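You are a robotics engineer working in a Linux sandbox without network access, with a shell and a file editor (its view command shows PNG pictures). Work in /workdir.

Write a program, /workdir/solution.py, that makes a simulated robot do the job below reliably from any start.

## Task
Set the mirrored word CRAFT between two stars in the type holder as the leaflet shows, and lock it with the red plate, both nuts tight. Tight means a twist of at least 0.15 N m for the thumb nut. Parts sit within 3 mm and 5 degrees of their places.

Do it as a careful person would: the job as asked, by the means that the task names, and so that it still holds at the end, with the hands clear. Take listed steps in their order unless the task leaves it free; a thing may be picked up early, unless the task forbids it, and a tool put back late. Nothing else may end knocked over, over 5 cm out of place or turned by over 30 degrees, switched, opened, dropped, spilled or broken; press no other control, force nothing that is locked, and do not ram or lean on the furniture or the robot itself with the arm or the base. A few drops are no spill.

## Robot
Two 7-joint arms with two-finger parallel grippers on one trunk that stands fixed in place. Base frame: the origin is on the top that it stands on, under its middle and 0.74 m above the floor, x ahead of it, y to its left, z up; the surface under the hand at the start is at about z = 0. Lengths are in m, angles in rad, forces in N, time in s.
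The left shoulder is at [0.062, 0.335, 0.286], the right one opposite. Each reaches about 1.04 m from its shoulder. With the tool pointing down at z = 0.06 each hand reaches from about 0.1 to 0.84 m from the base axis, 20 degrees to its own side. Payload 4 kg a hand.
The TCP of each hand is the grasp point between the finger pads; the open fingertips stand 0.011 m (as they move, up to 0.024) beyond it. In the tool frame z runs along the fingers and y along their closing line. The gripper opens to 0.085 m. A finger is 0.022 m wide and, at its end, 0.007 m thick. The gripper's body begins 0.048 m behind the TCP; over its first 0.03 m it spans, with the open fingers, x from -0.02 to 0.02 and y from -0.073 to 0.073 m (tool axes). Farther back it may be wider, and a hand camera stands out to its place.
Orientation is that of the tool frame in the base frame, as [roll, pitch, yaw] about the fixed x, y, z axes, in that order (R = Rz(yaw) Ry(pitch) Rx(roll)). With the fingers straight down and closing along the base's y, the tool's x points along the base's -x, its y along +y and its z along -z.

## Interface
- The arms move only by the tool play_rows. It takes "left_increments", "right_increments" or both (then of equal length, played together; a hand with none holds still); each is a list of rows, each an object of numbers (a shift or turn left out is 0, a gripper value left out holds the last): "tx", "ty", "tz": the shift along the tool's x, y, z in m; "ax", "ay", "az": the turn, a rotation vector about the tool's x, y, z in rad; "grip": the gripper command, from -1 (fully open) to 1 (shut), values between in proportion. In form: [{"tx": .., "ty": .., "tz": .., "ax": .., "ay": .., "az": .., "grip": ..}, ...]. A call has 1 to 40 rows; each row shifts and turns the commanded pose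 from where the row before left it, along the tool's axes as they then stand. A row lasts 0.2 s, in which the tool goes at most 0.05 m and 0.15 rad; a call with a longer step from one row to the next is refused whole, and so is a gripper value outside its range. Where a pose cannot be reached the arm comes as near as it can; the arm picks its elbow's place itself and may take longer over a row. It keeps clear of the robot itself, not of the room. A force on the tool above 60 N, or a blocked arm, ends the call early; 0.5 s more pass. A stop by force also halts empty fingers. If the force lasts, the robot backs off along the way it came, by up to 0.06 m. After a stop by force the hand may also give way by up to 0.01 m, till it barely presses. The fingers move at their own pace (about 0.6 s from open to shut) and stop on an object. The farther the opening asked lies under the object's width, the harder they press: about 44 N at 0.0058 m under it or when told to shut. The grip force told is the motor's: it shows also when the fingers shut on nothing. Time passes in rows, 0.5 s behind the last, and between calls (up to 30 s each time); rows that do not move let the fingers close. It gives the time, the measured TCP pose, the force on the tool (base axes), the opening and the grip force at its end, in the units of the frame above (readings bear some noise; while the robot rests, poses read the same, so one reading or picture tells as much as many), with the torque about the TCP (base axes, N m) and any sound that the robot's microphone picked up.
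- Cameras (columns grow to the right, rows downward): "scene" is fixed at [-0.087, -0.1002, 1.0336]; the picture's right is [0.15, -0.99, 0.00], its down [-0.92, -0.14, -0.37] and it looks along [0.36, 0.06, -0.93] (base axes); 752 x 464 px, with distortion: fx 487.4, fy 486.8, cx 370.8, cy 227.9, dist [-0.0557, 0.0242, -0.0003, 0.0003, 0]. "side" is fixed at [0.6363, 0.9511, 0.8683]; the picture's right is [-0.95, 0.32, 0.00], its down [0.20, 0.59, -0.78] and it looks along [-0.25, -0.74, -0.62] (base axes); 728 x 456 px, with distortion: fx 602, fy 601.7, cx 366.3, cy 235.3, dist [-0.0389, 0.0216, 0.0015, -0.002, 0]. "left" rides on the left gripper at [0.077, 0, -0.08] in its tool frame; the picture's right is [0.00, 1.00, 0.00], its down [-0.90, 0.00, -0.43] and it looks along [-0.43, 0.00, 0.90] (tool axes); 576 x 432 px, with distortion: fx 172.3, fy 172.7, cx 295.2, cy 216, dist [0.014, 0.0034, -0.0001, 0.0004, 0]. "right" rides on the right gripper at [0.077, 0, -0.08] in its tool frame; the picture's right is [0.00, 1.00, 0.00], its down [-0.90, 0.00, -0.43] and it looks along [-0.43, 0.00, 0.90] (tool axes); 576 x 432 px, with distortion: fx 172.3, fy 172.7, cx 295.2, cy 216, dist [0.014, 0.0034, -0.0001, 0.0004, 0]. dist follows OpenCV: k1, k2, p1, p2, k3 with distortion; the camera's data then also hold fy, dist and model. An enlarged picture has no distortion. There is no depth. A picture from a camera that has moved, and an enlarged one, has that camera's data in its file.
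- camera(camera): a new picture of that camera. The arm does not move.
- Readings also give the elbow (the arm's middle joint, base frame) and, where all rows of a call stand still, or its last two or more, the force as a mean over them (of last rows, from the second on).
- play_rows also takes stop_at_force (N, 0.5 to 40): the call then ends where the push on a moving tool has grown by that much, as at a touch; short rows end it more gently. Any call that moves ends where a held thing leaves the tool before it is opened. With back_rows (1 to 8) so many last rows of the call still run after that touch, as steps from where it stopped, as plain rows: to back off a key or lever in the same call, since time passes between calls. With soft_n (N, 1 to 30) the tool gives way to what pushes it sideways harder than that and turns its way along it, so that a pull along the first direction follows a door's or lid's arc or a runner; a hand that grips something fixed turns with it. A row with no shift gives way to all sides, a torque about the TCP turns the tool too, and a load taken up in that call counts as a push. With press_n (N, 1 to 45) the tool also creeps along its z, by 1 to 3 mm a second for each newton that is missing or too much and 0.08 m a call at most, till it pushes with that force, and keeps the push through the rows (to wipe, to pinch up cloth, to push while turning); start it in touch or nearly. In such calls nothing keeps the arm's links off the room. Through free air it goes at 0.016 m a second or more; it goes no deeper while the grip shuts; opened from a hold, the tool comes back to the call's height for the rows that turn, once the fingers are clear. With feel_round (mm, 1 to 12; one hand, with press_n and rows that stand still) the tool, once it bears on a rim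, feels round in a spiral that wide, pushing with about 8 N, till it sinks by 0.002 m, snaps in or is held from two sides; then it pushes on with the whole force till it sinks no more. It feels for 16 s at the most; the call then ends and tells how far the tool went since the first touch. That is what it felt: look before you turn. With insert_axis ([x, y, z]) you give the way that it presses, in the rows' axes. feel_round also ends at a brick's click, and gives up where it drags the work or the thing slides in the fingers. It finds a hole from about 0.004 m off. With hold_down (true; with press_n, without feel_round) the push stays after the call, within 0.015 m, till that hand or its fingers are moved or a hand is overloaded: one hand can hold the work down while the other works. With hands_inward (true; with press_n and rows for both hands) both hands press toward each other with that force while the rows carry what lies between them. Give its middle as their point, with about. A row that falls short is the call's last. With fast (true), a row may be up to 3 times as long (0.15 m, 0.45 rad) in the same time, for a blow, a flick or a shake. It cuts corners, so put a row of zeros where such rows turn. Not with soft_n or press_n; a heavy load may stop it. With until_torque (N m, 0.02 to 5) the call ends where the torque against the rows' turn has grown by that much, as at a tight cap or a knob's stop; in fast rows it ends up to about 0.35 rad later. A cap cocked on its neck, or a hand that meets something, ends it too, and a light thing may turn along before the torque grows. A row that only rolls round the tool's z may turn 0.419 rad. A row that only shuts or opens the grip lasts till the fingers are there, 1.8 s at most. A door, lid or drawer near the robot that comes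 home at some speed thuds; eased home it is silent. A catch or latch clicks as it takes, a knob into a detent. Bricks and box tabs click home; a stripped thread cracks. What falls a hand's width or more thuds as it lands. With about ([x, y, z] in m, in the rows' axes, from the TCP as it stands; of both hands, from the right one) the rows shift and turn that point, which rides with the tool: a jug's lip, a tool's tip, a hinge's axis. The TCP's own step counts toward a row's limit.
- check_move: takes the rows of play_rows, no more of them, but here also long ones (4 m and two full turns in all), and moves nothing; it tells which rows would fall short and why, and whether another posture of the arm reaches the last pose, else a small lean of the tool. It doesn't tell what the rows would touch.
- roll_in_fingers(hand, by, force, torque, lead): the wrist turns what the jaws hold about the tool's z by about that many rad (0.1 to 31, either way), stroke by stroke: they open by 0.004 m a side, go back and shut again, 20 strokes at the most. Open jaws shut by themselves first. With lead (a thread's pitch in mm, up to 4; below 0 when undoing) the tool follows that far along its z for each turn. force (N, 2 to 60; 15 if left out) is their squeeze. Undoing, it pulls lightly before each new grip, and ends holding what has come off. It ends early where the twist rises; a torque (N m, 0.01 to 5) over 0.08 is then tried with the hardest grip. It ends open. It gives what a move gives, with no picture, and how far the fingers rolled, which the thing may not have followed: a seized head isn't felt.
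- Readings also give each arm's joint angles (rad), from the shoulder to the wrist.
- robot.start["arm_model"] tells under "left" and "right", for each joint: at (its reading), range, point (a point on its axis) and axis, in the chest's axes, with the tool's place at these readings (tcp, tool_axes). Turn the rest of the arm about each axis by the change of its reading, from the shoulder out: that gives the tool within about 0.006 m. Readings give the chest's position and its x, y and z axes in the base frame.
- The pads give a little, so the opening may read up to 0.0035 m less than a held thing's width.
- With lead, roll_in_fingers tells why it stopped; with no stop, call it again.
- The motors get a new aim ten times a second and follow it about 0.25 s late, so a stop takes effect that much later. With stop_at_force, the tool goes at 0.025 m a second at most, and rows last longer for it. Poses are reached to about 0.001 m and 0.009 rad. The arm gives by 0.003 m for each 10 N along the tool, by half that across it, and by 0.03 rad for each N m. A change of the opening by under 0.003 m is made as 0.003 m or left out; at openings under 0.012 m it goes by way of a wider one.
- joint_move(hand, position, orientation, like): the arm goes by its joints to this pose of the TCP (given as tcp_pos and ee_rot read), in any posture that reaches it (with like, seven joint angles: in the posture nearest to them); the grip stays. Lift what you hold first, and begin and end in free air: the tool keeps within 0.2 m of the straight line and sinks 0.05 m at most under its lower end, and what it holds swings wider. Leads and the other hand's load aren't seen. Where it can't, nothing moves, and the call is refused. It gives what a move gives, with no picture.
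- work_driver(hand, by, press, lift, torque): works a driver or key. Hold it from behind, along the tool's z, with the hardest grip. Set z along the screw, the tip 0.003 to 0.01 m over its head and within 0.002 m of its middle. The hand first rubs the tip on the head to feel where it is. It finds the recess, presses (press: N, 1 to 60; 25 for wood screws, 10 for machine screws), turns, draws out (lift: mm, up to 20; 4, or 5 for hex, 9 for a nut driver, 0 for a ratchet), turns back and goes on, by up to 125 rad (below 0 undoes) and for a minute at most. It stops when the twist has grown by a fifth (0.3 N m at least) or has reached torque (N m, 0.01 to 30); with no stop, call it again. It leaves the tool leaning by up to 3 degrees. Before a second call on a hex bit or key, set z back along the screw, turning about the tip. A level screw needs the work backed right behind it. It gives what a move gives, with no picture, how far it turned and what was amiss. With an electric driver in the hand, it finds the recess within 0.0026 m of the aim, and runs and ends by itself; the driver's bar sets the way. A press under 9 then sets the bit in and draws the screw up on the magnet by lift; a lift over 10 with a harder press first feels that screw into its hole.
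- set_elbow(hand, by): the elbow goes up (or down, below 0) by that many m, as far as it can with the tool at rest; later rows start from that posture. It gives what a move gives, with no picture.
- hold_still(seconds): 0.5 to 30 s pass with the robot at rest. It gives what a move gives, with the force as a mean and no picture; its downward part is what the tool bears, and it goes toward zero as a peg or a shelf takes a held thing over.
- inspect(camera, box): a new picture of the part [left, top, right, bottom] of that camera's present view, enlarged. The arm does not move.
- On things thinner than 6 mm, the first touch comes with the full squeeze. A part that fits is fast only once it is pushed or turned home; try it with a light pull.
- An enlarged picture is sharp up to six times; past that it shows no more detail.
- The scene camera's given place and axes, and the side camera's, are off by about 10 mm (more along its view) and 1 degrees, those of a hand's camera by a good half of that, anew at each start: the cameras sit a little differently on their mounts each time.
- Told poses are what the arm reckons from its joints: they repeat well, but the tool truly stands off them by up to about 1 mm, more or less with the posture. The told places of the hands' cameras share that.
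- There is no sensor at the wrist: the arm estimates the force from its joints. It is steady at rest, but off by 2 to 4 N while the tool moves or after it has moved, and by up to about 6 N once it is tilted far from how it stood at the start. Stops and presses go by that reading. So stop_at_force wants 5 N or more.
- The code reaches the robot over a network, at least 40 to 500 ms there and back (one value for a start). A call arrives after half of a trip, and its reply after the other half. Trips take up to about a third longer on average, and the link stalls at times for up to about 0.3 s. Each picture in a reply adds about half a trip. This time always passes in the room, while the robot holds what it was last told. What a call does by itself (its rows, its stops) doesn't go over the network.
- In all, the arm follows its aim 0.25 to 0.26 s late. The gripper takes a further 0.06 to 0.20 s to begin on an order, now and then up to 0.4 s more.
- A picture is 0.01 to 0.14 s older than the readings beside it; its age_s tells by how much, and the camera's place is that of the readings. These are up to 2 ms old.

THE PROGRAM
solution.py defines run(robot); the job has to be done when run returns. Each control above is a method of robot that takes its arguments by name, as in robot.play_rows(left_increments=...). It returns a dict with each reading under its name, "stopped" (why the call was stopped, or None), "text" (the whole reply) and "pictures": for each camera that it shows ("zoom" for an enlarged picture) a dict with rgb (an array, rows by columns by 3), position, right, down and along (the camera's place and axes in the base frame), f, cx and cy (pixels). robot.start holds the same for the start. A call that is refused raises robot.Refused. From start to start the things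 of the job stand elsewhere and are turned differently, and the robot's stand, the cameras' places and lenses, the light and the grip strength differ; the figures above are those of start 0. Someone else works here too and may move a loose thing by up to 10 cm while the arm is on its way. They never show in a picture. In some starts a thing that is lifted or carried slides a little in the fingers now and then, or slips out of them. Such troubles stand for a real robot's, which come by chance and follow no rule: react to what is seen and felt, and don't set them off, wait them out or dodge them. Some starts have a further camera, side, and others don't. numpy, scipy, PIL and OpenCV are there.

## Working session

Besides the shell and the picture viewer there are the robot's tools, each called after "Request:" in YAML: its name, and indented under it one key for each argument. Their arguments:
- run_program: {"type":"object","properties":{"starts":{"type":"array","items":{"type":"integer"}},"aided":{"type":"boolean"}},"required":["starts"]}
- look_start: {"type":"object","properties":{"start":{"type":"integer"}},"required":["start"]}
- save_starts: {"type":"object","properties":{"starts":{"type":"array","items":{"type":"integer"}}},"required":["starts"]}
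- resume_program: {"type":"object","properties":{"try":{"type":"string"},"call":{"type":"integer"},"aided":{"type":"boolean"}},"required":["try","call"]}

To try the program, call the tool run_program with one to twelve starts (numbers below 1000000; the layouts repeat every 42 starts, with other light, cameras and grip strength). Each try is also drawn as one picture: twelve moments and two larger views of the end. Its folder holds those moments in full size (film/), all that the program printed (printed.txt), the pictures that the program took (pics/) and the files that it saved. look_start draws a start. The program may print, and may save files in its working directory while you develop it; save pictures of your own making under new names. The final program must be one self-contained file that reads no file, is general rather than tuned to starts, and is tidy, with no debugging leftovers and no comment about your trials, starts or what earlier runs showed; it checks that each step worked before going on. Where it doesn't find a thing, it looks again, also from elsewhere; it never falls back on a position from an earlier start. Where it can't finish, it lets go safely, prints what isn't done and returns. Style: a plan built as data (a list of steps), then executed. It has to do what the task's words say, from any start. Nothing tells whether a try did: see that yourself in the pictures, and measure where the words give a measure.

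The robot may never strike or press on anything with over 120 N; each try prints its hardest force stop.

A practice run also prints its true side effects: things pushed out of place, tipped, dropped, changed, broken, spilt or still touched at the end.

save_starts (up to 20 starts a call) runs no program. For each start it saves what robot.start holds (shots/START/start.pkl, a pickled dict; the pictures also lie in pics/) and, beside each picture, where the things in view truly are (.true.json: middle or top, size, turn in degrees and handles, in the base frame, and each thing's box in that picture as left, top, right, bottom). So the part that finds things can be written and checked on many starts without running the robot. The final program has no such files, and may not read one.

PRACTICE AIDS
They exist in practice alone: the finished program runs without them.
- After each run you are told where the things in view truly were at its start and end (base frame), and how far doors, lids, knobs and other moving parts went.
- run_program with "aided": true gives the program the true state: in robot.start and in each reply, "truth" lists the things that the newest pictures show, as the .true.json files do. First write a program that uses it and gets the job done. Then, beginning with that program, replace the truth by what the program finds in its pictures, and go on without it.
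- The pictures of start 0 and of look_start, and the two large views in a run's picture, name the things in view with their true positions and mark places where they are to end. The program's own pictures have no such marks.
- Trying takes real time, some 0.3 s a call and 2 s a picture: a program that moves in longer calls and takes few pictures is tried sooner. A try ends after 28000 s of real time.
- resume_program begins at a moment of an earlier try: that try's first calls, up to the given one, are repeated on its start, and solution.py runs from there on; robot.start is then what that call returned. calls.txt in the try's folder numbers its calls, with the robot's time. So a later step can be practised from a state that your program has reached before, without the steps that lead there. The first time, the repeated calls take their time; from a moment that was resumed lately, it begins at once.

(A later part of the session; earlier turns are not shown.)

```bash
cd /workdir/dev; cat p3_cell.py
```

```text
# ---------------------------------------------------------------- knowing where things are

SURVEY_HEIGHT = 0.32
FLAT = (0.003, 0.003, 0.0005, 0.002, 0.002, 0.1)        # how far a fit may move a thing that stands on the table
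ASKEW = (0.003, 0.003, 0.004, 0.05, 0.05, 0.1)          # ... one that may stand on something else
ROUGHLY = (0.005, 0.005, 0.008, 0.01, 0.01, 0.05)       # ... one seen from afar
GRIPPED = (0.002, 0.0003, 0.0001, 0.002, 0.003, 0.01)   # ... one between the fingers
SLIPPED = (0.003, 0.0003, 0.003, 0.002, 0.05, 0.01)     # ... one that has slid between them


@dataclass(eq=False)
class Thing:
    model: Model
    pose: np.ndarray
    seat: np.ndarray = None     # its pose in the holder's frame, once it has been put there
    astray: bool = False        # whether it has to be found anew
    in_sight: bool = False      # whether the last look at the holder showed it in its seat

    def solids(self):
        return [solid.at(self.pose) for solid in self.model.solids]

    def surroundings(self, margin):
        """Corners of a box round a small thing, for aiming a camera."""
        return replace(self.model.solids[0], radius=margin).at(self.pose).corners()


def solids_of(things):
    return [solid for thing in things for solid in thing.solids()]


def face_edges(model):
    """The edges that still show when a block has neighbours."""
    return model.edges[model.edges[:, 13] == 0]


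class Cell:
    """The robot and what it knows of the things round it."""

    def __init__(self, robot):
        self.robot = robot
        self.readings = dict(robot.start)
        self.arms = [Arm(self, "left"), Arm(self, "right")]
        self.active = None
        self.things = []

    def all(self, model):
        return [thing for thing in self.things if thing.model is model and not thing.astray]

    def one(self, model):
        return next(iter(self.all(model)), None)

    def loose(self, model):
        return [thing for thing in self.all(model) if thing.seat is None]

    def seated(self):
        return [thing for thing in self.things if thing.seat is not None]

    def forget(self, thing):
        self.things.remove(thing)

    def other(self, arm):
        return self.arms[arm is self.arms[0]]

    def fixtures(self, arm):
        """What stays where it is, each solid with the berth that it is to be given."""
        fixed = [(solid, 0.025) for solid in (*TRUNK, arm.column)]
        for leaflet in self.all(LEAFLET):
            fixed += [(solid, 0.03) for solid in leaflet.solids()] + [(WALL.at(leaflet.pose), 0.05)]
        return fixed

    def obstacles(self, arm, ignore=(), other_parked=False):
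        other = self.other(arm)
        things = [thing for thing in self.things if thing not in (arm.load, *ignore) and thing.model is not LEAFLET]
        return (self.fixtures(arm) + [(solid, 0.008) for solid in solids_of(things)]
                + [(solid, 0.05) for solid in other.solids(self.parking(other) if other_parked else None)])

    def parking(self, arm):
        """A posture out of the other arm's way and well clear of the wall."""
        postures = np.array([(radius, bearing * arm.outward, height, 0, 0) for bearing in (0.9, 0.6, 0.3, 0, -0.3)
                             for radius, height in ((0.36, 0.2), (0.41, 0.33), (0.3, 0.13))])
        solids, berths = zip(*self.fixtures(arm))
        room = (arm.slack(postures, solids, hand_balls(FULL_OPENING))[1] / berths).min(1)
        return postures[np.argmax(np.minimum(room, 1.5))]

    def park(self, arm):
        pose = arm.chain(self.parking(arm)[None])[0][0]
        if np.abs(step_between(arm.pose, pose)).max() > 0.02:
            arm.travel(pose)

    def use(self, arm):
        """Make room for the arm, and have its camera ready for measuring."""
        self.park(self.other(arm))
        self.active = arm
        if not arm.calibrated:
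            self.calibrate(arm)

    # -- finding

    def note(self, model, pose):
        """Record where one of the large things is; what is seated in the holder goes with it."""
        self.things = [thing for thing in self.things if thing.model is not model] + [Thing(model, pose)]
        for thing in self.seated() if model is HOLDER else ():
            thing.pose = pose @ thing.seat

    def holder_look(self):
        """The holder's model with what is seated in it painted on; the plate's edges stand in for those it covers."""
        seated = sorted(self.seated(), key=lambda thing: thing.model is not PLATE)
        layers = [([carry(thing.seat, np.c_[line, np.zeros(len(line))] * MM)[:, :2] / MM for line in lines], colour)
                  for thing in seated for lines, colour in thing.model.paint]
        look = replace(HOLDER, paint=HOLDER.paint + layers, window=(60, 30 if layers else HOLDER_TOP, 384, 84))
        if seated and seated[0].model is PLATE:
            flanks = HOLDER.edges[np.abs(HOLDER.edges[:, 1]) > 0.027]
            look.edges = np.vstack([flanks, moved(PLATE.edges, seated[0].seat)])
        return look

    def all_views(self):
        """A new view from each camera, with the hands left out."""
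        for name in sorted({"scene", "side"} & set(self.robot.start["pictures"])):
            view = View(self.robot.camera(camera=name)["pictures"][name])
            yield view.without(solid for arm in self.arms for solid in arm.solids()[3:])
        for arm in self.arms:
            yield arm.look().without(self.other(arm).solids())

    def find_leaflet(self, view):
        """Seek the leaflet, which stands ahead of the robot or to one side and faces the work."""
        stands = [turn(z=angle) @ shift(y=distance) for angle in np.radians(np.arange(-200, 21, 10))
                  for distance in np.arange(0.25, 0.8, 0.1)]
        score, pose = best_match(view, LEAFLET, stands, np.array([0.75, 0.12]), 0.008)
        for _ in range(2):
            score, pose = best_match(view, LEAFLET, turned(pose, 0.21, 0.03), 0.03, 0.004)
        return score, pose

    def in_work_area(self, points):
        near = [np.linalg.norm(points[..., :2] - arm.shoulder[:2], axis=-1) < 1.02 for arm in self.arms]
        before_wall = [WALL.at(leaflet.pose).distance(points) > 0.04 for leaflet in self.all(LEAFLET)]
        return np.all([near[0] | near[1], points[..., 0] > -0.08, *before_wall], axis=0)

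    def find_large(self, arm, view, model, height):
        """Seek the holder or the plate in a wide view, and make sure of it in an enlarged one."""
        for _ in range(2):
            score, pose = search(view, model, upright(view.pose, height), 0.55, 0.005)
            whole = [replace(solid, radius=0.02).at(pose) for solid in model.solids]
            close = arm.look(np.vstack([solid.corners() for solid in whole])) if score > 0.55 else None
            if close is None:
                return None
            score, pose = search(close, model, pose, 0.02, 0.003, span=0.3)
            pose, support, _ = fit([close], model.edges, pose, ROUGHLY, 0.006)
            if score > 0.6 and support > 0.4:
                return upright(pose, height)
            view = view.without(whole)

    def scan(self, arm):
        """Take in all that the arm's camera sees from where it is."""
        view = arm.look().without(TRUNK[:3] + [arm.column] + self.other(arm).solids())
        score, pose = self.find_leaflet(view)
        if score > (0.6 if self.all(LEAFLET) else 0.42):
            self.note(LEAFLET, pose)
        view = view.without(solids_of(self.all(LEAFLET))).within(self.in_work_area)
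        for model, height in ((PLATE, REST_TOP * MM), (HOLDER, 0)):
            if not self.all(model):
                pose = self.find_large(arm, view, self.holder_look() if model is HOLDER else model, height)
                if pose is not None:
                    self.note(model, pose)
            view = view.without(solids_of(self.loose(model)))
        if self.all(PLATE) and not self.all(REST):
            self.note(REST, upright(self.one(PLATE).pose, 0))
        if self.seated() and not self.all(HOLDER):
            return
        view = view.without(solids_of(self.all(REST) + self.seated()))
        for thing in self.all(SPOT):
            if view.shows(thing.surroundings(0)).all():
                self.forget(thing)
        below = upright(view.pose, 0)
        for spot in spots(view, SPOT, below, 0.6, 0.4) + spots(view, NUT, below, 0.6, 0.5):
            free = all(solid.distance(spot[:3, 3]) > 0.01 for solid, _ in self.obstacles(arm))
            if free and view.shows(raised(spot, 0.015)[:3, 3]).all():
                self.things.append(self.recognise(arm, spot)[0])

    def recognise(self, arm, near):
        """The small thing that stands about there; a mere spot if it is none of the known kinds."""
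        best = Thing(SPOT, upright(near, 0)), 1.3
        view = arm.look(best[0].surroundings(0.015))
        for model in (NUT, *BLOCKS.values()) if view else ():
            score, pose = search(view, model, upright(near, 0), 0.026, 0.001)
            if score < 0.6:
                continue
            if model is BLOCKS["*"]:
                corners = np.vstack([replace(solid, radius=-0.0015).corners() for solid in model.solids])
                pose = min(turned(pose, 2 * np.pi, 2 * np.pi / 5), key=lambda pose: view.paleness(carry(pose, corners)))
            spread = np.multiply(FLAT, (1, 1, 1, 1, 1, model is not NUT))
            pose, support, _ = fit([view], model.edges, pose, spread, 0.005 if model is NUT else 0.002)
            if score + support > best[1]:
                best = Thing(model, upright(pose, 0)), score + support
        return best

    def viewpoints(self, arms):
        """Arms and poses from which, taken together, the whole table is seen."""
        for x, y, spin in ((0.44, 0.17, 1.6), (0.58, 0.1, 1.6), (0.3, 0, 0), (0.42, 0.02, -1.4), (0.47, 0.36, 0)):
            for arm in arms:
                yield arm, tool_pose(x, y * arm.outward, SURVEY_HEIGHT, spin * arm.outward)

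    def survey(self, enough, arms=None):
        """Look round with the hands, from one place after another, till enough is known."""
        for arm, pose in self.viewpoints(arms or self.arms):
            if arm.strain([pose], self.obstacles(arm, other_parked=True), hand_balls(FULL_OPENING)) < np.inf:
                self.park(self.other(arm))
                arm.travel(pose)
                self.scan(arm)
                if enough():
                    return
        raise Setback("not everything that is needed can be found")

    # -- measuring

    def calibration_poses(self, arm, thing):
        bearing = arm.posture(thing.pose @ DOWN)[1]
        return [upright(thing.pose, thing.pose[2, 3] + z) @ turn(z=bearing + spin - heading(thing.pose))
                @ shift(-ahead, aside) @ DOWN
                for spin, ahead, aside, z in ((-1.5, 0.04, 0.04, 0.085), (0, 0.04, 0, 0.22), (0, 0.077, 0, 0.08),
                                              (0, 0, 0, 0.08), (1.5, 0.04, -0.04, 0.085))]

    def calibrate(self, arm):
        """Find how the camera truly sits on the hand, from several views of one block."""
        obstacles, balls = self.obstacles(arm), hand_balls(FULL_OPENING)
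        thing = min((thing for thing in self.things if thing.model.name in BLOCKS),
                    key=lambda thing: arm.strain(self.calibration_poses(arm, thing), obstacles, balls)
                    + 0.2 * (thing.model.name in WORD) + 0.2 * apart(thing.pose, arm.pose))
        marks = []
        for pose in self.calibration_poses(arm, thing):
            arm.travel(pose)
            view = arm.look(thing.surroundings(0.015))
            score, guess = search(view, thing.model, thing.pose, 0.02, 0.001, span=0.6)
            _, support, seen = fit([view], face_edges(thing.model), guess, (0.005, 0.005, 0.01, 0.02, 0.02, 0.1), 0.0015)
            if score < 0.5 or support < 0.6:
                if thing.seat is None:
                    self.forget(thing)
                raise Setback(f"block {thing.model.name} is no longer where it was")
            marks += seen

        def misses(step):
            pose = thing.pose @ nudge([*step[6:8], 0, 0, 0, step[8]])
            return [m.misses(pose, m.view.told @ nudge(step[:6])) for m in marks]

        step = np.zeros(9)
        for tolerance in (0.01, 0.001, 0.0002):
            step = least_misses(lambda change: np.concatenate(misses(change)),
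                                np.array([0.006] * 3 + [0.012] * 3 + [0.02, 0.02, 0.1]), tolerance, step)
        if agreement(marks, misses(step)) < 0.75:
            raise Setback("the views for calibrating the camera do not agree")
        arm.correction, arm.calibrated = nudge(step[:6]), True

    def close_ups(self, arm, pose, stretches, past_load=True):
        """Enlarged views of stretches (mm) along the holder or the plate."""
        boxes = (cuboid(stretch, (-32, 32), (0, 12)).at(pose).corners() for stretch in stretches)
        return [view for view in (arm.look(box, past_load) for box in boxes) if view is not None]

    def measure_plate(self, arm):
        """Measure the plate where it lies loose."""
        plate = self.one(PLATE)
        score, pose = search(arm.look(), PLATE, plate.pose, 0.03, 0.002, span=0.6)
        views = self.close_ups(arm, pose, ((-125, -20), (20, 125))) if score > 0.6 else []
        fits = [fit(views, PLATE.edges, pose, ASKEW, 0.005)] if views else []
        if not fits or fits[0][1] < 0.5:
            self.forget(plate)
            raise Setback("the plate is no longer where it was")
        plate.pose = fits[0][0]

    def measure_holder(self, arm):
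        """Measure the holder and all that is seated in it; tells whether it was about where it was thought to be."""
        holder = self.one(HOLDER)
        views = self.close_ups(arm, raised(holder.pose, HOLDER_TOP * MM), ((-126, -45), (-40, 40), (45, 126)))
        edges, fits = self.holder_look().edges, [(holder.pose, 0)]
        standing = [thing for thing in self.seated() if thing.model is not PLATE]
        for along, span in ((0, 0.0015), (0, 0.005), (-0.006, 0.005), (0.006, 0.005)) if views else ():
            start = holder.pose @ shift(along)
            covered = [solid.at(start @ thing.seat) for thing in standing for solid in thing.model.solids]
            fits.append(fit([view.without(covered) for view in views], edges, start, FLAT, span)[:2])
            if fits[-1][1] > 0.75:
                break
        pose, support = max(fits, key=lambda f: f[1])
        if support < 0.45:
            holder.astray = True
            return False
        self.note(HOLDER, upright(pose, pose[2, 3]))
        for thing in standing:
            self.measure_seat(thing, views)
        return True

    def measure_seat(self, thing, views):
        covered = solids_of(nut for nut in self.seated() if nut.model is NUT and nut is not thing)
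        views = [view.without(covered) for view in views]
        spread = np.multiply(FLAT, (1, 1, 0, 0, 0, thing.model is not NUT))
        pose, support, _ = fit(views, face_edges(thing.model), thing.pose, spread)
        thing.in_sight = support > 0.5
        if thing.in_sight:
            thing.pose, thing.seat = pose, inverse(self.one(HOLDER).pose) @ pose

    def measure_load(self, arm):
        """Measure how the load sits between the fingers."""
        load = arm.load
        if load.model is PLATE:
            views, guess = self.close_ups(arm, load.pose, ((-125, -20), (20, 125)), past_load=False), load.pose
        else:
            views = [arm.look(load.surroundings(0.006), past_load=False)]
            guess = search(views[0], load.model, load.pose, 0.008, 0.001, span=0.01)[1]
        fits = []
        for start, spread, span in ((load.pose, GRIPPED, 0.0012), (load.pose, SLIPPED, 0.003), (guess, SLIPPED, 0.005)):
            spread = np.multiply(spread, (1, 1, 1, 1, 1, load.model is not NUT))
            fits.append(fit(views, load.model.edges, start, spread, span)[:2])
            if fits[-1][1] > 0.75:
                break
        pose, support = max(fits, key=lambda f: f[1])
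        if support < 0.5:
            raise Setback(f"the {load.model.name} cannot be made out in the fingers")
        load.pose, arm.hold = pose, inverse(arm.pose) @ pose
```

```bash
cd /workdir/dev; cat p4_job.py
```

```text
# ---------------------------------------------------------------- handling things

HOVER = 0.05            # how high the underside of a load travels over the table
TOUCH = 8               # the force (N) that ends a guarded move
TIGHT = 0.35            # the twist (N m) to which the nuts are tightened
ROUND_NUT = 0.033       # the opening at which the fingers swing freely round a nut
RETRIES = [shift(x * MM, y * MM) for x, y in ((0, 0), (0, 0), (0, 0.8), (0, -0.8), (0.8, 0), (-0.8, 0))]
LOOSELY = (0.0008, 0.0008, 0.001, 0.012, 0.012, 0.012)
CLOSELY = (0.0005, 0.0004, 0.001, 0.008, 0.008, 0.008)


@dataclass
class Grip:
    """A way to hold a thing."""
    pose: np.ndarray    # of the tool, in the thing's frame
    width: float
    final: bool         # whether the thing can be put in its place from this grip
    cost: float


def grip_at(width, tips, yaw, lean, final, along=0):
    """A grip with the lowest corner of the fingertips at a given height (mm) on the thing."""
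    height = tips + 8 * np.cos(lean) + 11 * abs(np.sin(lean))
    pose = tool_pose(along * MM, 0, height * MM, yaw, lean) @ shift(z=0.008 - fingertip(width * MM))
    return Grip(pose, width * MM, final, 2 * abs(lean) + 3 * (not final))


def grips_for(model):
    leans = np.radians([0, 8, 16, 24, 32, 40, 48, -8, -16, -24])
    if model is PLATE:
        return [grip_at(PLATE_WIDTH, 1.5, yaw, lean, abs(lean) < 0.3) for yaw in (0, np.pi) for lean in leans[:4]]
    if model is NUT:
        return [grip_at(NUT_WIDTH, 3, yaw, lean, lean == 0) for yaw in np.arange(12) * np.pi / 6 for lean in leans]
    width = BLOCK_WIDTH[model.name]
    clear_of_neighbour = (22 - width) / 2 + 1
    return ([grip_at(BLOCK_BODY, 12, yaw, 0, True, clear_of_neighbour) for yaw in (0, np.pi)]
            + [grip_at(width if k % 2 else BLOCK_BODY, 11, k * np.pi / 2, lean, False)
               for k in range(4) for lean in leans])


def hovering(tool, height=HOVER):
    """The pose drawn back along the fingers till it is about that much higher."""
    return tool @ shift(z=-height / max(-tool[2, 2], 0.7))


def overviews(cell, tool, model):
    """Poses, turned like the tool, from which the holder is in view past a load of that kind."""
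    middle = upright(cell.one(HOLDER).pose, 0.14)
    lean = cell.arms[0].posture(tool)[4]
    level = tool_pose(*middle[:3, 3], heading(tool @ DOWN))
    offsets = [shift(y=side * 0.065) for side in (-1, 1)] if model is PLATE else [shift(-0.042)]
    return [level @ offset @ turn(y=lean) for offset in offsets]


def best_overview(cell, arm, tool, model, obstacles, balls):
    return min(((arm.strain([pose], obstacles, balls), pose) for pose in overviews(cell, tool, model)),
               key=lambda option: option[0])


def picking_strain(cell, arm, thing, pose, grip):
    tool = pose @ grip.pose
    obstacles = cell.obstacles(arm, [thing], other_parked=True)
    balls = arm.balls(grip.width + 0.014, thing if thing.model is not PLATE else None, inverse(grip.pose))
    return arm.strain([hovering(tool, height) for height in (0, HOVER / 2, HOVER)], obstacles, balls)


def placing_strain(cell, arm, thing, grip, seat):
    tool = cell.one(HOLDER).pose @ seat @ grip.pose
    obstacles = cell.obstacles(arm, cell.things, other_parked=True)
    balls = arm.balls(grip.width, thing, inverse(grip.pose))
    return (arm.strain([tool, raised(tool, HOVER)], obstacles, balls)
            + 0.5 * best_overview(cell, arm, tool, thing.model, obstacles, balls)[0])


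def direct_options(cell, thing, pose, seats):
    """(cost, arm, grip, seat) for each way to take the thing from the pose straight to its place."""
    for arm in cell.arms:
        placings = {}
        for grip in (grip for grip in grips_for(thing.model) if grip.final):
            cost = picking_strain(cell, arm, thing, pose, grip) + grip.cost + 0.6 * (arm is not cell.active)
            for seat in seats if cost < np.inf else []:
                key = (seat @ grip.pose).round(4).tobytes()
                if key not in placings:
                    placings[key] = placing_strain(cell, arm, thing, grip, seat)
                if placings[key] < np.inf:
                    yield cost + placings[key], arm, grip, seat


def free_spots(cell, arm, thing, grip):
    """(strain, pose) for clear places on the table where the arm can set the thing down, the nearest first."""
    solids = solids_of(other for other in cell.things if other is not thing) + TRUNK
    room = 0.055 + thing.model.solids[0].half[0]
    places = [shift(x, y) for x in np.arange(0.18, 0.64, 0.03) for y in np.arange(-0.27, 0.28, 0.03)]
    for place in sorted(places, key=lambda place: apart(place, thing.pose)):
        if min(solid.distance(place[:3, 3]) for solid in solids) > room:
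            for pose in turned(place @ turn(z=heading(thing.pose)), 2 * np.pi, np.pi / 4):
                strain = picking_strain(cell, arm, thing, pose, grip)
                if strain < np.inf:
                    yield strain, pose


def choose(cell, model, seats):
    """The best way on for a loose thing of this kind: (thing, arm, grip, goal).

    The goal is one of the seats, or, if the grip is not a final one, a spot from where a final one works.
    """
    options = [(cost, thing, arm, grip, seat) for thing in cell.loose(model)
               for cost, arm, grip, seat in direct_options(cell, thing, thing.pose, seats)]
    if not options:
        picks = [(picking_strain(cell, arm, thing, thing.pose, grip) + grip.cost, thing, arm, grip)
                 for thing in cell.loose(model) for arm in cell.arms for grip in grips_for(model)]
        for cost, thing, arm, grip in sorted(picks, key=lambda pick: pick[0])[:4]:
            spots_seen = zip(free_spots(cell, arm, thing, grip), range(400)) if cost < np.inf else []
            for (strain, pose), _ in spots_seen:
                onward = min((option[0] for option in direct_options(cell, thing, pose, seats)), default=np.inf)
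                if onward < np.inf:
                    options.append((cost + strain + onward, thing, arm, replace(grip, final=False), pose))
                    if strain + onward < 1:
                        break
            if options:
                break
    if not options:
        raise Setback(f"no way is found to bring the {model.name} to its place")
    return min(options, key=lambda option: option[0])[1:]


def approach(cell, arm, thing, grip):
    """Hover over the thing and measure it; tells whether it is as it was thought to be."""
    expected = thing.pose
    arm.grip(grip.width + 0.014)
    arm.travel(hovering(expected @ grip.pose))
    if thing.model is PLATE:
        cell.measure_plate(arm)
    else:
        found, _ = cell.recognise(arm, expected)
        if found.model is not thing.model:
            cell.forget(thing)
            cell.things.append(found)
            return False
        thing.pose = found.pose if thing.model is not NUT else shift(*found.pose[:3, 3] - expected[:3, 3]) @ expected
    return apart(thing.pose, expected) < 0.015 and abs(step_between(thing.pose, expected)[5]) < 0.2


def descend(arm, tool, name):
    """Bring the open fingers down round a thing."""
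    if apart(arm.pose, hovering(tool)) > 0.03:
        arm.travel(hovering(tool))
    arm.straight(hovering(tool, 0.024))
    arm.settle(hovering(tool, 0.024), LOOSELY)
    if arm.straight(tool, 0.004, stop_at_force=TOUCH):
        raise Setback(f"the fingers met something on their way down to the {name}")


def take(arm, thing, grip):
    descend(arm, thing.pose @ grip.pose, thing.model.name)
    arm.grip(0)
    if not -0.0045 < arm.opening - grip.width < 0.002:
        raise Setback(f"the fingers did not close on the {thing.model.name}")
    hold = inverse(arm.pose) @ thing.pose
    arm.load, arm.hold = thing, shift(y=-hold[1, 3]) @ hold
    arm.straight(hovering(arm.aim), 0.01)


def release(arm):
    arm.load = None
    arm.grip(min(arm.opening + 0.012, FULL_OPENING))
    arm.straight(hovering(arm.aim))


def put_down(arm, pose):
    tool = pose @ inverse(arm.hold)
    arm.travel(hovering(tool))
    if not arm.straight(hovering(tool, 0.006), 0.004, stop_at_force=TOUCH):
        arm.straight(raised(tool, -0.001), 0.001, stop_at_force=TOUCH)
    arm.load.pose = upright(arm.load.pose, 0)
    release(arm)


def fetch(cell, model, seats):
    """Get a thing of this kind into a grip from which it can be seated.  Gives the arm and the seat."""
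    for _ in range(6):
        if not (cell.loose(model) and cell.all(HOLDER)):
            cell.survey(lambda: cell.loose(model) and cell.all(HOLDER))
        thing, arm, grip, goal = choose(cell, model, seats)
        cell.use(arm)
        if approach(cell, arm, thing, grip):
            take(arm, thing, grip)
            if grip.final:
                return arm, goal
            put_down(arm, goal)
    raise Setback(f"the {model.name} cannot be got hold of")


def view_holder(cell, arm, tool):
    """Measure the holder from over it, with the tool turned about as given."""
    for _ in range(3):
        balls = arm.balls(arm.opening, arm.load, arm.hold)
        arm.travel(best_overview(cell, arm, tool, arm.load and arm.load.model, cell.obstacles(arm), balls)[1])
        if cell.measure_holder(arm):
            return
        cell.survey(lambda: cell.all(HOLDER), [arm])
    raise Setback("the holder does not stay where it is")


def lower_onto(cell, arm, seat, mouth):
    """Bring the load down into its seat; mouth is how high over that it is still free.  Gives the height left."""
    def goal(height):
        return raised(cell.one(HOLDER).pose @ seat @ inverse(arm.hold), height)

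    above = HOVER - seat[2, 3]
    arm.travel(goal(above))
    arm.settle(goal(above), LOOSELY)
    if not arm.straight(goal(mouth), 0.004, stop_at_force=TOUCH):
        arm.settle(goal(mouth), CLOSELY)
        arm.straight(goal(0), 0.0015, stop_at_force=TOUCH)
    return arm.pose[2, 3] - goal(0)[2, 3]


def leave_seated(cell, arm, seat):
    """Let the load go in its seat."""
    thing = arm.load
    thing.seat, thing.pose = seat, cell.one(HOLDER).pose @ seat
    release(arm)
    return thing


def sits_well(thing, seat):
    miss = np.abs(step_between(seat, thing.seat))
    return thing.in_sight and miss[:2].max() < 0.002 and miss[5] < 0.07


def nut_seat(end, height):
    return shift(end * STUD_X * MM, 0, height * MM)


def turning_tool(cell, end, height, yaw):
    """The tool's pose round a nut whose underside is at that height (mm) on its stud."""
    return cell.one(HOLDER).pose @ nut_seat(end, height) @ grip_at(NUT_WIDTH, 3.5, yaw, 0, True).pose


def turning_options(cell, end):
    """(cost, arm, yaw, swing) for each range in which a wrist can swing to and fro over the stud."""
    yaws, balls = np.arange(24) * np.pi / 12, hand_balls(0.04)
    for arm in cell.arms:
        obstacles = cell.obstacles(arm, cell.seated() + cell.all(HOLDER), other_parked=True)
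        tools = [turning_tool(cell, end, PLATE_TOP, yaw) for yaw in yaws]
        strains = np.array([arm.strain([tool, raised(tool, HOVER)], obstacles, balls) for tool in tools])
        for first, steps in product(range(len(yaws)), (10, 8, 6, 4)):
            spin = arm.posture(tools[first - steps // 2])[3]
            cost = strains[first - np.arange(steps + 1)].max() + 0.2 * abs(spin) - 0.15 * steps
            if cost < np.inf:
                yield cost + 0.6 * (arm is not cell.active), arm, yaws[first], yaws[steps]


# ---------------------------------------------------------------- the steps

def block_seat(index):
    """Where a block belongs: the row starts at the holder's free end."""
    widths = [BLOCK_WIDTH[glyph] for glyph in WORD[::-1]]
    play = (SLOT_ROOM - sum(widths)) / 2 if index == len(WORD) - 1 else 0
    return shift((sum(widths[:index]) + widths[index] / 2 + play - SLOT_ROOM / 2) * MM, 0, SLOT_FLOOR * MM)


def look_round(cell):
    for arm in cell.arms:
        arm.straight(raised(arm.pose, SURVEY_HEIGHT - arm.pose[2, 3]), 0.03)
    for attempt in range(3):
        score, pose = max(map(cell.find_leaflet, cell.all_views()), key=lambda found: found[0])
        if score > 0.42:
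            cell.note(LEAFLET, pose)
            break
        for arm in cell.arms:
            posture = np.array([0.4, (0.2 - 0.3 * attempt) * arm.outward, SURVEY_HEIGHT, 0, 0.3])
            arm.travel(arm.chain(posture[None])[0][0])
    needed = [BLOCKS[glyph] for glyph in WORD] + [HOLDER, PLATE, NUT, NUT]
    cell.survey(lambda: all(len(cell.all(model)) >= needed.count(model) for model in needed))


def set_block(cell, index):
    model, seat = BLOCKS[WORD[::-1][index]], block_seat(index)
    arm, _ = fetch(cell, model, [seat])
    half = BLOCK_WIDTH[model.name] / 2 * MM
    for offset in RETRIES:
        view_holder(cell, arm, cell.one(HOLDER).pose @ seat @ inverse(arm.hold))
        cell.measure_load(arm)
        row_end = max([-SLOT_ROOM / 2 * MM] + [thing.seat[0, 3] + thing.model.solids[0].half[0] for thing in cell.seated()])
        play = min(0.002, (SLOT_ROOM / 2 * MM - row_end) / 2 - half)
        entry = shift(row_end + play + half - seat[0, 3], 0, 0.0005) @ seat
        left = lower_onto(cell, arm, offset @ entry, (HOLDER_TOP - SLOT_FLOOR + 2) * MM)
        if left < 0.004:
            break
        arm.straight(raised(arm.pose, 0.03))
    else:
        raise Setback(f"block {model.name} does not go into the slot")
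    if index < len(WORD) - 1:
        slide = cell.one(HOLDER).pose[:3, 0] * (seat[0, 3] - entry[0, 3] - 0.0003)
        arm.straight(shift(*slide) @ raised(arm.aim, max(left, 0)), 0.001, stop_at_force=TOUCH)
    block = leave_seated(cell, arm, seat)
    view_holder(cell, arm, arm.pose)
    if not sits_well(block, seat):
        block.seat = None
        raise Setback(f"block {model.name} does not sit in its place")


def lay_plate(cell):
    seats = [shift(z=HOLDER_TOP * MM) @ turn(z=yaw) for yaw in (0, np.pi)]
    arm, seat = fetch(cell, PLATE, seats)
    for offset in RETRIES:
        view_holder(cell, arm, cell.one(HOLDER).pose @ seat @ inverse(arm.hold))
        cell.measure_load(arm)
        if lower_onto(cell, arm, offset @ seat, (STUD_TOP - HOLDER_TOP + 4) * MM) < 0.003:
            break
        arm.straight(raised(arm.pose, 0.03))
    else:
        raise Setback("the plate does not go down over the studs")
    leave_seated(cell, arm, seat)
    view_holder(cell, arm, arm.pose)


def start_nut(cell, end):
    seats = [nut_seat(end, THREAD_TOP + 0.5) @ turn(z=yaw) for yaw in np.arange(12) * np.pi / 6]
    arm, seat = fetch(cell, NUT, seats)
    for offset in RETRIES:
        view_holder(cell, arm, cell.one(HOLDER).pose @ seat @ inverse(arm.hold))
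        cell.measure_load(arm)
        if lower_onto(cell, arm, offset @ seat, (STUD_TOP - THREAD_TOP + 2) * MM) < 0.002:
            break
        arm.straight(raised(arm.pose, 0.03))
    else:
        raise Setback("the nut does not go onto the stud")
    leave_seated(cell, arm, nut_seat(end, THREAD_TOP))


def tighten_nut(cell, end):
    """Run the nut down with a light grip, which slips when it is home, then tighten it."""
    _, arm, yaw, swing = min(turning_options(cell, end), key=lambda option: option[0], default=[None] * 4)
    if arm is None:
        raise Setback("there is no room to turn the nut")
    cell.use(arm)
    arm.grip(ROUND_NUT)
    view_holder(cell, arm, turning_tool(cell, end, THREAD_TOP, yaw))
    height = THREAD_TOP
    descend(arm, turning_tool(cell, end, height, yaw), "nut")

    def stroke(start, stop, drop=0.0):
        shares = np.linspace(0, 1, int(abs(stop - start) / 0.35) + 2)
        if arm.play([turning_tool(cell, end, height - drop * s, start + (stop - start) * s) for s in shares]):
            raise Setback("the wrist is hindered from turning the nut")

    while height > PLATE_TOP + 0.2:
        drop = min(PITCH * swing / (2 * np.pi), height - PLATE_TOP)
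        arm.grip((NUT_WIDTH - 1.5) * MM)
        if arm.reading("finger_force") < 5:
            raise Setback("the nut is not between the fingers")
        stroke(yaw, yaw - swing, drop)
        height -= drop
        arm.grip(ROUND_NUT)
        stroke(yaw - swing, yaw)
    for _ in range(int(25 / swing)):
        reply = arm.call("roll_in_fingers", hand=arm.side, by=swing - 0.2, torque=TIGHT, lead=PITCH)
        if "torque asked" in (reply["stopped"] or ""):
            break
        stroke(yaw - step_between(turning_tool(cell, end, height, yaw), arm.pose)[5], yaw)
    else:
        raise Setback("the nut does not get tight")
    arm.straight(raised(arm.aim, 0.02))
    arm.grip(0.012)
    arm.straight(raised(arm.aim, -0.016), 0.002, stop_at_force=6)
    top = arm.pose[2, 3] - fingertip(arm.opening) - cell.one(HOLDER).pose[2, 3]
    arm.straight(raised(arm.aim, 0.04))
    print("top", top)
    if top > (PLATE_TOP + NUT_TOP + 2) * MM:
        raise Setback("the nut is stuck above the plate")
    nut = min(cell.seated(), key=lambda thing: apart(thing.seat, nut_seat(end, 0)) + (thing.model is not NUT))
    nut.seat = nut_seat(end, PLATE_TOP)


def stand_clear(cell):
    for arm in cell.arms:
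        cell.park(arm)


def recover(cell):
    """After a setback: fingers up and empty."""
    for arm in cell.arms:
        if not arm.load and arm.opening < 0.06:
            arm.grip(arm.opening + 0.02)
        if arm.pose[2, 3] < 0.085:
            arm.straight(raised(arm.pose, 0.09 - arm.pose[2, 3]))
        if arm.load:
            grip = Grip(inverse(arm.hold), arm.opening, False, 0)
            spot = next((pose for strain, pose in free_spots(cell, arm, arm.load, grip) if strain < 1), None)
            put_down(arm, spot)


PLAN = [
    ("find the parts", look_round),
    *((f"set block {index + 1}, {glyph}", set_block, index) for index, glyph in enumerate(WORD[::-1])),
    ("lay the plate on", lay_plate),
    ("put a nut on the stud at the free end", start_nut, -1),
    ("tighten the nut at the free end", tighten_nut, -1),
    ("put a nut on the stud at the handle", start_nut, 1),
    ("tighten the nut at the handle", tighten_nut, 1),
    ("take the hands away", stand_clear),
]


def run(robot):
    cell = Cell(robot)
    for number, (title, action, *arguments) in enumerate(PLAN):
        for _ in range(3):
            try:
                action(cell, *arguments)
                print(f"Done: {title}")
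                break
            except Setback as setback:
                print(f"Setback in '{title}': {setback}")
                recover(cell)
        else:
            print("Not done:", "; ".join(step[0] for step in PLAN[number:]))
            return
```

```bash
cd /workdir/dev; for f in build.sh hook.py xs.py x1.py res.sh d.sh ed.py rec.py sf.py pm.py lg.py t5.py t6.py summ.py; do echo "=== $f"; cat $f; done; ls /workdir/runs /workdir/shots | head -100
```

```text
=== build.sh
#!/bin/bash
# build.sh [extra files]: solution.py = parts + extras
cd /workdir/dev; cat p0_models.py p1_vision.py p2_arm.py p3_cell.py p4_job.py "$@" > ../solution.py; python3 -m py_compile ../solution.py; rm -rf ../__pycache__; wc -l ../solution.py
=== hook.py


# ---- development hooks (not part of the final program)
import pickle as _pk, time as _tm, traceback as _tb, builtins as _bi
np.set_printoptions(precision=2, suppress=True, linewidth=200)
_LOG, _TXT = [], []
_ST = dict(t=0.0, pic=0, call=0)
def dbg(*a):
    _TXT.append('[%3d %3d %5.1f] ' % (_ST['call'], _ST['pic'], _ST['t']) + ' '.join(str(x) for x in a))
def print(*a):
    dbg('>>', *a); _bi.print(*a)
def _p(p): return '(%.1f %.1f %.1f|%.1f)' % (*(p[:3, 3] * 1000), np.degrees(heading(p)))
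def _s(a, b): return '[%.2f %.2f %.2f|%.1f %.1f %.1f]' % tuple(step_between(a, b) * 1000)
class _Rec:
    def __init__(s, r): s.r = r; s.start = r.start; s.Refused = r.Refused
    def __getattr__(s, n):
        def f(**k):
            try: rep = getattr(s.r, n)(**k)
            except s.r.Refused as e:
                _LOG.append((n, k, e.args)); dbg('REFUSED', n, e); raise
            _ST['call'] += 1; _ST['t'] = rep.get('time', _ST['t']); _ST['pic'] += bool(rep.get('pictures'))
            c = dict(rep); c['pictures'] = {a: {x: y for x, y in b.items() if x != 'rgb'} for a, b in (rep.get('pictures') or {}).items()}
            _LOG.append((n, k, c))
            if n == 'check_move':
                if 'every row' not in rep['text']: dbg('check', rep['text'][:300].replace('\n', ' '))
            elif rep.get('stopped'): dbg('STOP', rep['stopped'])
            for line in rep['text'].splitlines():
                if 'sound' in line or 'heard' in line: dbg('SOUND', line)
            if n == 'roll_in_fingers': dbg('ROLL', {a: b for a, b in k.items()}, rep['text'][:420].replace('\n', ' | '))
            return rep
        return f
def _wrap(o, n, after):
    f = getattr(o, n) if not isinstance(o, dict) else o[n]
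    def g(*a, **k):
        t = _tm.time(); r = f(*a, **k); m = after(r, *a, **k)
        if m: dbg(n, m, '(%.1fs)' % (_tm.time() - t) if _tm.time() - t > 3 else '')
        return r
    o.__setitem__(n, g) if isinstance(o, dict) else setattr(o, n, g)
_G = globals()
import zlib as _zl
_FITS = []
_vi = View.__init__
def _vi2(s, *a): _vi(s, *a); s.idx = _ST['pic']
View.__init__ = _vi2
_fit0 = fit
def fit(views, edges, pose, spread, span=0.002):
    r = _fit0(views, edges, pose, spread, span)
    _FITS.append((_ST['call'], [(v.idx, v.pose, _zl.compress(v.clear.astype(np.uint8).tobytes())) for v in views], edges.astype(np.float32), pose, spread, span, r[0], r[1]))
    return r
_wrap(_G, 'search', lambda r, v, m, near, *a, **k: None if _ST.get('quiet') else '%s %.2f %s' % (m.name, r[0], _p(r[1])))
_wrap(_G, 'fit', lambda r, v, e, p, *a, **k: None if _ST.get('quiet') else 'sup %.2f n %s %s d%s' % (r[1], [(len(m.found), len(m.sought)) for m in r[2]], _p(r[0]), _s(p, r[0])))
_wrap(_G, 'spots', lambda r, v, m, *a: '%s %d' % (m.name, len(r)))
_wrap(_G, 'choose', lambda r, *a: '%s %s %s final %s q %s goal %s' % (r[0].model.name, _p(r[0].pose), r[1].side, r[2].final, r[1].posture(r[0].pose @ r[2].pose), _p(r[3])))
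_wrap(_G, 'lower_onto', lambda r, c, a, s, m: 'left %.2f load in holder %s F %s' % (r * 1000, _s(c.one(HOLDER).pose @ s, a.load.pose), a.reading('wrist_force')))
_wrap(Cell, 'find_leaflet', lambda r, *a: '%.2f %s' % (r[0], _p(r[1])))
_rec0 = Cell.recognise
def _rec1(*a):
    _ST['quiet'] = True
    try: return _rec0(*a)
    finally: _ST['quiet'] = False
Cell.recognise = _rec1
_wrap(Cell, 'recognise', lambda r, *a: '%s %.2f %s' % (r[0].model.name, r[1], _p(r[0].pose)))
_wrap(Cell, 'calibrate', lambda r, c, a: '%s %s' % (a.side, _s(np.eye(4), a.correction)))
_wrap(Cell, 'measure_holder', lambda r, c, a: '%s %s seats %s' % (r, r and _p(c.one(HOLDER).pose), ' '.join(t.model.name + _p(t.seat) for t in c.seated())))
_wrap(Cell, 'measure_load', lambda r, c, a: 'hold %s w %.1f' % (_s(DOWN, a.hold), a.opening * 1000))
_wrap(Arm, 'travel', lambda r, a, g: '%s %s err %s j %s' % (a.side, _p(g @ DOWN), _s(g, a.pose), np.array(a.reading('joint angles'))))
_wrap(Arm, 'straight', lambda r, a, g, *x, **k: '%s %s err %s F %s' % (r, _p(g @ DOWN), _s(g, a.pose), a.reading('wrist_force')))
_wrap(Arm, 'grip', lambda r, a, w: '%.1f -> %.1f' % (w * 1000, a.opening * 1000))
_wrap(Cell, 'scan', lambda r, c, a: 'KNOWN ' + ' '.join(t.model.name + _p(t.pose) for t in c.things))
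_MODELS = {m.name: m for m in (*BLOCKS.values(), SPOT, HOLDER, PLATE, REST, NUT, LEAFLET)}
def _save(cell, k):
    things = [{**t.__dict__, 'model': t.model.name} for t in cell.things]
    arms = [{a: b for a, b in arm.__dict__.items() if a not in ('cell', 'column', 'load')} for arm in cell.arms]
    rest = {a: b for a, b in cell.__dict__.items() if a not in ('robot', 'arms', 'things', 'active', 'readings')}
    _pk.dump((things, arms, rest, cell.active and cell.active.side, cell.robot.start, {a: b for a, b in cell.readings.items() if a != 'pictures'}), open('state%d.pkl' % k, 'wb'))
    dbg('STEP', k, 'at call', _ST['call'])
def _load(cell, file):
    things, arms, rest, active, start, readings = _pk.load(open(file, 'rb'))
    cell.things = [Thing(**{**t, 'model': _MODELS[t['model']]}) for t in things]
    for arm, d in zip(cell.arms, arms): arm.__dict__.update(d)
    cell.__dict__.update(rest); cell.readings.update(readings)
    cell.active = next((a for a in cell.arms if a.side == active), None)
def _step(k, f):
    def g(cell, *a):
        if _ST.get('resume'): _load(cell, _ST.pop('resume'))
        if k not in _ST: _ST[k] = 1; _save(cell, k)
        return f(cell, *a)
    return g
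PLAN = [(s[0], _step(k, s[1]), *s[2:]) for k, s in enumerate(PLAN)]
_run = run
def run(robot):
    t = _tm.time(); rec = _Rec(robot)
    if _ST.get('resume'): rec.start = _pk.load(open(_ST['resume'], 'rb'))[4]
    try: _run(rec)
    except Exception: print(_tb.format_exc())
    finally:
        _bi.print('real time %.0f, sim %.0f, calls %d, pictures %d' % (_tm.time() - t, _ST['t'], _ST['call'], _ST['pic']))
        open('dbg.txt', 'w').write('\n'.join(_TXT) + '\n'); _pk.dump((rec.start, _LOG), open('log.pkl', 'wb')); _pk.dump(_FITS, open('fits.pkl', 'wb'))
=== xs.py
PLAN = [s for s in PLAN if not s[0].startswith('tighten')]
=== x1.py
PLAN = PLAN[:3]
=== res.sh
#!/bin/bash
# res.sh run step [end]: build a program that goes on from that step of that run; prints the call number
d=$(ls -d /workdir/runs/0*$1* | grep -E "runs/0*$1(_|$)" | head -1)
cat > /workdir/dev/xr.py <<X
_ST['resume'] = '$d/state$2.pkl'
PLAN = PLAN[$2:${3}]
X
/workdir/dev/build.sh hook.py xr.py
c=$(grep "STEP $2 " $d/dbg.txt | awk '{print $NF}'); own=$(tail -1 $d/dbg.txt | tr -d '[' | awk '{print $1}'); all=$(wc -l < $d/calls.txt)
echo "$(basename $d) call $((c + all - own))"
=== d.sh
#!/bin/bash
# d.sh run[_startS] from to [regex]
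f=$(ls -d /workdir/runs/0*$1* | grep -E "runs/0*$1(_|$)" | head -1)/dbg.txt
awk -F'[][]' -v a=${2:-0} -v b=${3:-99999} '{split($2,x," "); if (x[1]>=a && x[1]<=b) print}' $f | grep -E "${4:-.}" | cut -c1-${W:-180}
=== ed.py
def sub(f,a,b,n=1):
    f='/workdir/dev/'+{'0':'p0_models.py','1':'p1_vision.py','2':'p2_arm.py','3':'p3_cell.py','4':'p4_job.py','h':'hook.py'}[str(f)]
    s=open(f).read(); assert s.count(a)>=1,(f,a); open(f,'w').write(s.replace(a,b) if n==0 else s.replace(a,b,n))
def between(f,a,b,new):
    f='/workdir/dev/'+{'0':'p0_models.py','1':'p1_vision.py','2':'p2_arm.py','3':'p3_cell.py','4':'p4_job.py','h':'hook.py'}[str(f)]
    s=open(f).read(); i=s.index(a); j=s.index(b,i+1) if b else len(s); open(f,'w').write(s[:i]+new+s[j:])
=== rec.py
import pickle, glob, cv2, json, numpy as np, os, sys
np.set_printoptions(precision=2, suppress=True, linewidth=200)
def code(parts=('p0_models','p1_vision','p2_arm','p3_cell','p4_job')):
    import types
    m=types.ModuleType('sol'); sys.modules['sol']=m
    exec(compile('\n'.join(open(f'/workdir/dev/{p}.py').read() for p in parts),'sol','exec'),m.__dict__)
    return m
def rundir(r):
    a,_,b=str(r).partition('_start')
    return glob.glob(f'/workdir/runs/{int(a):03d}_start{b or "*"}')[0]
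def load(r):
    d=rundir(r)
    st,log=pickle.load(open(d+'/log.pkl','rb'))
    files=sorted((f for f in glob.glob(d+'/pics/*.png') if not os.path.basename(f).startswith('000_')),key=lambda f:int(os.path.basename(f).split('_')[0]))
    out=[]; rd=dict(st); k=0
    for n,kw,rep in log:
        if not isinstance(rep,dict): continue
        if n not in('camera','inspect','check_move'): rd=dict(rd); rd.update(rep)
        for name,p in rep['pictures'].items():
            p=dict(p); p['file']=files[k]; k+=1
            out.append(dict(method=n,cam=kw['camera'],kw=kw,pic=p,readings=rd,truth=rep.get('truth')))
    return st,out
def rgb(e):
    p=e['pic']
    if 'rgb' not in p: p['rgb']=cv2.imread(p['file'])[...,::-1]
    return p
def view(m,e,corr=np.eye(4)):
    v=m.View(rgb(e),corr)
    return v.without(s.at(v.told@m.inverse(m.CAMERA)) for s in m.gripper_solids(e['readings'][e['cam']+'_grip_width']))
def P(m,p): return '(%.1f %.1f %.1f|%.1f)' % (*(p[:3, 3] * 1000), np.degrees(m.heading(p)))
def draw(m,v,edges,pose,marks=None,k=2):
    im=cv2.resize(np.ascontiguousarray(v.rgb[...,::-1]*(0.5+0.5*v.clear[...,None])).astype(np.uint8),None,fx=k,fy=k,interpolation=cv2.INTER_CUBIC)
    f=lambda p:tuple(int(x) for x in np.round(((p+0.5)*k-0.5)*16))
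    a=v.pixels(m.carry(pose,edges[:,:3]-edges[:,3:6])); b=v.pixels(m.carry(pose,edges[:,:3]+edges[:,3:6]))
    facing=((v.pose[:3,3]-m.carry(pose,edges[:,:3]))*(edges[:,6:9]@pose[:3,:3].T)).sum(1)*edges[:,12]>=0
    for p,q in zip(a[facing],b[facing]): cv2.line(im,f(np.clip(p,-999,2999)),f(np.clip(q,-999,2999)),(0,255,0),1,cv2.LINE_AA,4)
    if marks is not None:
        for p in marks.pixels: cv2.circle(im,f(p),24,(0,0,255),-1,cv2.LINE_AA,4)
    return im
def fits(m,r,call,last=None):
    import zlib
    st,L=load(r); out=[]
    for c,vs,edges,pose,spread,span,res,sup in pickle.load(open(rundir(r)+'/fits.pkl','rb')):
        if call<=c<=(last or call):
            views=[]
            for idx,vp,z in vs:
                v=m.View(rgb(L[idx-1])); v.pose=vp; v.clear=np.frombuffer(zlib.decompress(z),np.uint8).reshape(v.clear.shape).copy(); views.append(v)
            out.append(dict(call=c,views=views,edges=edges.astype(float),pose=pose,spread=spread,span=span,res=res,sup=sup))
    return out
=== sf.py
# sf.py run call [k ...] : draw the k-th fits made at that call
import sys; sys.path.insert(0,'/workdir/dev')
from rec import *
m=code(); ims=[]
for spec in sys.argv[2:]:
    call,k=(spec.split(':')+['0'])[:2]
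    f=fits(m,sys.argv[1],int(call))[int(k)]
    for v in f['views']:
        im=draw(m,v,f['edges'],f['res'],m.find_edges(v,f['edges'],f['res'],0.0006),1); cv2.putText(im,'%s %.2f'%(spec,f['sup']),(5,15),0,0.5,(0,255,255)); ims.append(im)
n=min(3,len(ims))
while len(ims)%n: ims.append(0*ims[0])
cv2.imwrite('/workdir/v/a.png',np.vstack([np.hstack(ims[i:i+n]) for i in range(0,len(ims),n)]))
=== pm.py
# pm.py run cols idx... : montage of pictures by the hook's count
import sys; sys.path.insert(0,'/workdir/dev')
from rec import *
st,L=load(sys.argv[1]); n=int(sys.argv[2]); ims=[]
for k in sys.argv[3:]:
    im=cv2.resize(cv2.imread(L[int(k)-1]['pic']['file']),(512,384),interpolation=cv2.INTER_AREA); cv2.putText(im,k,(5,18),0,0.6,(0,255,255),2); ims.append(im)
while len(ims)%n: ims.append(0*ims[0])
cv2.imwrite('/workdir/v/a.png',np.vstack([np.hstack(ims[i:i+n]) for i in range(0,len(ims),n)]))
=== lg.py
# lg.py run from to side : readings of the moves
import sys; sys.path.insert(0,'/workdir/dev')
from rec import *
st,log=pickle.load(open(rundir(sys.argv[1])+'/log.pkl','rb')); s=sys.argv[4]
k=0
for n,kw,r in log:
    if not isinstance(r,dict): continue
    k+=1
    if int(sys.argv[2])<=k<=int(sys.argv[3]) and s+'_tcp_pos' in r and (len(sys.argv)<6 or sys.argv[5] in str(kw)+n):
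        print(k,n[:4],len(kw.get(s+'_increments',[])),r['time'],np.array(r[s+'_tcp_pos'])*1000,r[s+'_ee_rot'][2],'F',r[s+'_wrist_force'],'T',r[s+'_wrist_torque'][2],'w',r[s+'_grip_width'],r[s+'_finger_force'],'el',np.round(r[s+'_elbow'],2),(r['stopped'] or '')[:50],r.get('fingers rolled',''))
=== t5.py
import sys, time, pickle; sys.path.insert(0,'/workdir/dev')
from rec import *
import glob, json
m=code()
def things(s):
    T={}
    for f in glob.glob(f'/workdir/shots/{s}/**/*.true.json',recursive=True):
        d=json.load(open(f)); d=d if isinstance(d,list) else d.get('things',d)
        for t in d: T[(t['name'],tuple(t['centre']))]=t
    return list(T.values())
class R:
    def __init__(s,k): s.start=pickle.load(open(f'/workdir/shots/{k}/start.pkl','rb'))
def cell_for(s):
    c=m.Cell(R(s))
    for t in things(s):
        n=t['name']; p=m.shift(*t['centre'][:2])@m.turn(z=np.radians(t['yaw']))
        if n=='type holder': c.things.append(m.Thing(m.HOLDER,p@m.shift(-0.0605)))
        elif n=='keeper plate': c.things.append(m.Thing(m.PLATE,m.raised(p,0.012))); c.things.append(m.Thing(m.REST,p))
        elif n=='thumb nut': c.things.append(m.Thing(m.NUT,m.shift(*t['centre'][:2])))
        elif n=='leaflet': c.things.append(m.Thing(m.LEAFLET,p@m.shift(0,-0.02)))
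        elif 'type block' in n: c.things.append(m.Thing(m.BLOCKS['*' if 'star' in n else n.split()[1].upper()],p))
    return c
if __name__=='__main__':
  for s in map(int,sys.argv[1:]):
    c=cell_for(s); out=[]; t0=time.time()
    jobs=[(m.BLOCKS[g],[m.block_seat(i)]) for i,g in enumerate(m.WORD[::-1])]+[(m.PLATE,[m.shift(z=.02)@m.turn(z=y) for y in (0,np.pi)])]
    jobs+=[(m.NUT,[m.shift(e*.102,0,.0325)@m.turn(z=y) for y in np.arange(12)*np.pi/6]) for e in (-1,1)]
    for model,seats in jobs:
        if not c.loose(model) or not c.all(m.HOLDER): out.append(model.name+':unseen'); continue
        w=model.name+':'
        try:
            for _ in range(3):
                th,arm,grip,goal=m.choose(c,model,seats); c.active=arm
                st=m.picking_strain(c,arm,th,th.pose,grip); w+=arm.side[0]
                if grip.final:
                    st2=m.placing_strain(c,arm,th,grip,goal); w+='' if max(st,st2)<1 else '(%.1f,%.1f)'%(st,st2)
                    th.seat=goal; th.pose=c.one(m.HOLDER).pose@goal; break
                w+='[%d]>'%np.degrees(arm.posture(th.pose@grip.pose)[4]); th.pose=goal
        except m.Setback as e: w+='FAIL'
        out.append(w)
    print(s,' '.join(out),'%.0fs'%(time.time()-t0),flush=True)
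=== t6.py
import sys; sys.path.insert(0,'/workdir/dev')
from t5 import *
def why(c,th,top=6):
    res=[]
    for arm in c.arms:
        for g in m.grips_for(th.model):
            tool=th.pose@g.pose; ob=c.obstacles(arm,[th],other_parked=True); solids,berths=zip(*ob)
            q=np.array([arm.posture(p) for p in (tool,m.raised(tool,m.HOVER))])
            lim,gap=arm.slack(q,solids,m.hand_balls(g.width+0.014))
            room=(gap/berths).min(0)
            res.append((min(lim.min()/0.06,room.min()-0.25),arm.side,np.round(q[0],2),g.width,'lim',lim.min(0).argmin(),round(lim.min(),3),'solid',room.argmin(),np.round(gap[:,room.argmin()],3)))
    for r in sorted(res,key=lambda r:-r[0])[:top]: print(*r)
c=cell_for(3); c.things=[t for t in c.things if t.model.name not in 'TFA']; why(c,c.one(m.BLOCKS['R']),10)
c=cell_for(20); c.things=[t for t in c.things if t.model.name not in 'TFARC*']; why(c,min(c.all(m.NUT),key=lambda t:t.pose[0,3]),10)
=== summ.py
import json,pickle,numpy as np,glob
def truth(s):
    out=[]
    for c in ['scene','side','left','right']:
        try: t=json.load(open(f'/workdir/shots/{s}/pics/000_{c}.true.json'))['things']
        except: continue
        for x in t:
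            if not any(x['name']==y['name'] and x['centre']==y['centre'] for y in out): out.append(x)
    return out
if __name__=='__main__':
  for s in range(46):
    d=pickle.load(open(f'shots/{s}/start.pkl','rb'))
    T=truth(s)
    print('==',s,list(d['pictures']), 'L',d['left_tcp_pos'],'R',d['right_tcp_pos'], 'scene',d['pictures']['scene']['position'],d['pictures']['scene']['f'],d['pictures']['scene']['rgb'].shape, d['pictures']['left']['f'], d['pictures']['left']['rgb'].shape)
    print('   ',' | '.join(f"{x['name'].replace(' type block','').replace('letter ','')} {x['centre'][0]:.2f},{x['centre'][1]:.2f} {x['yaw']:.0f}"+(f" z{x['centre'][2]}" if x['name']=='type holder' else '') for x in T))
/workdir/runs:
002_start1
005_start0
006_start0
007_start0
008_start0
009_start0
010_start0
011_start0
012_start0
013_start0
014_start0
015_start0
016_start0
017_start0
018_start0
019_start0
020_start0
021_start0
022_start1
022_start2

/workdir/shots:
0
1
10
11
12
13
14
15
16
17
18
19
2
20
21
22
23
24
25
26
27
28
29
3
30
31
32
33
34
35
36
37
38
39
4
40
41
42
43
44
45
5
6
7
8
9
```

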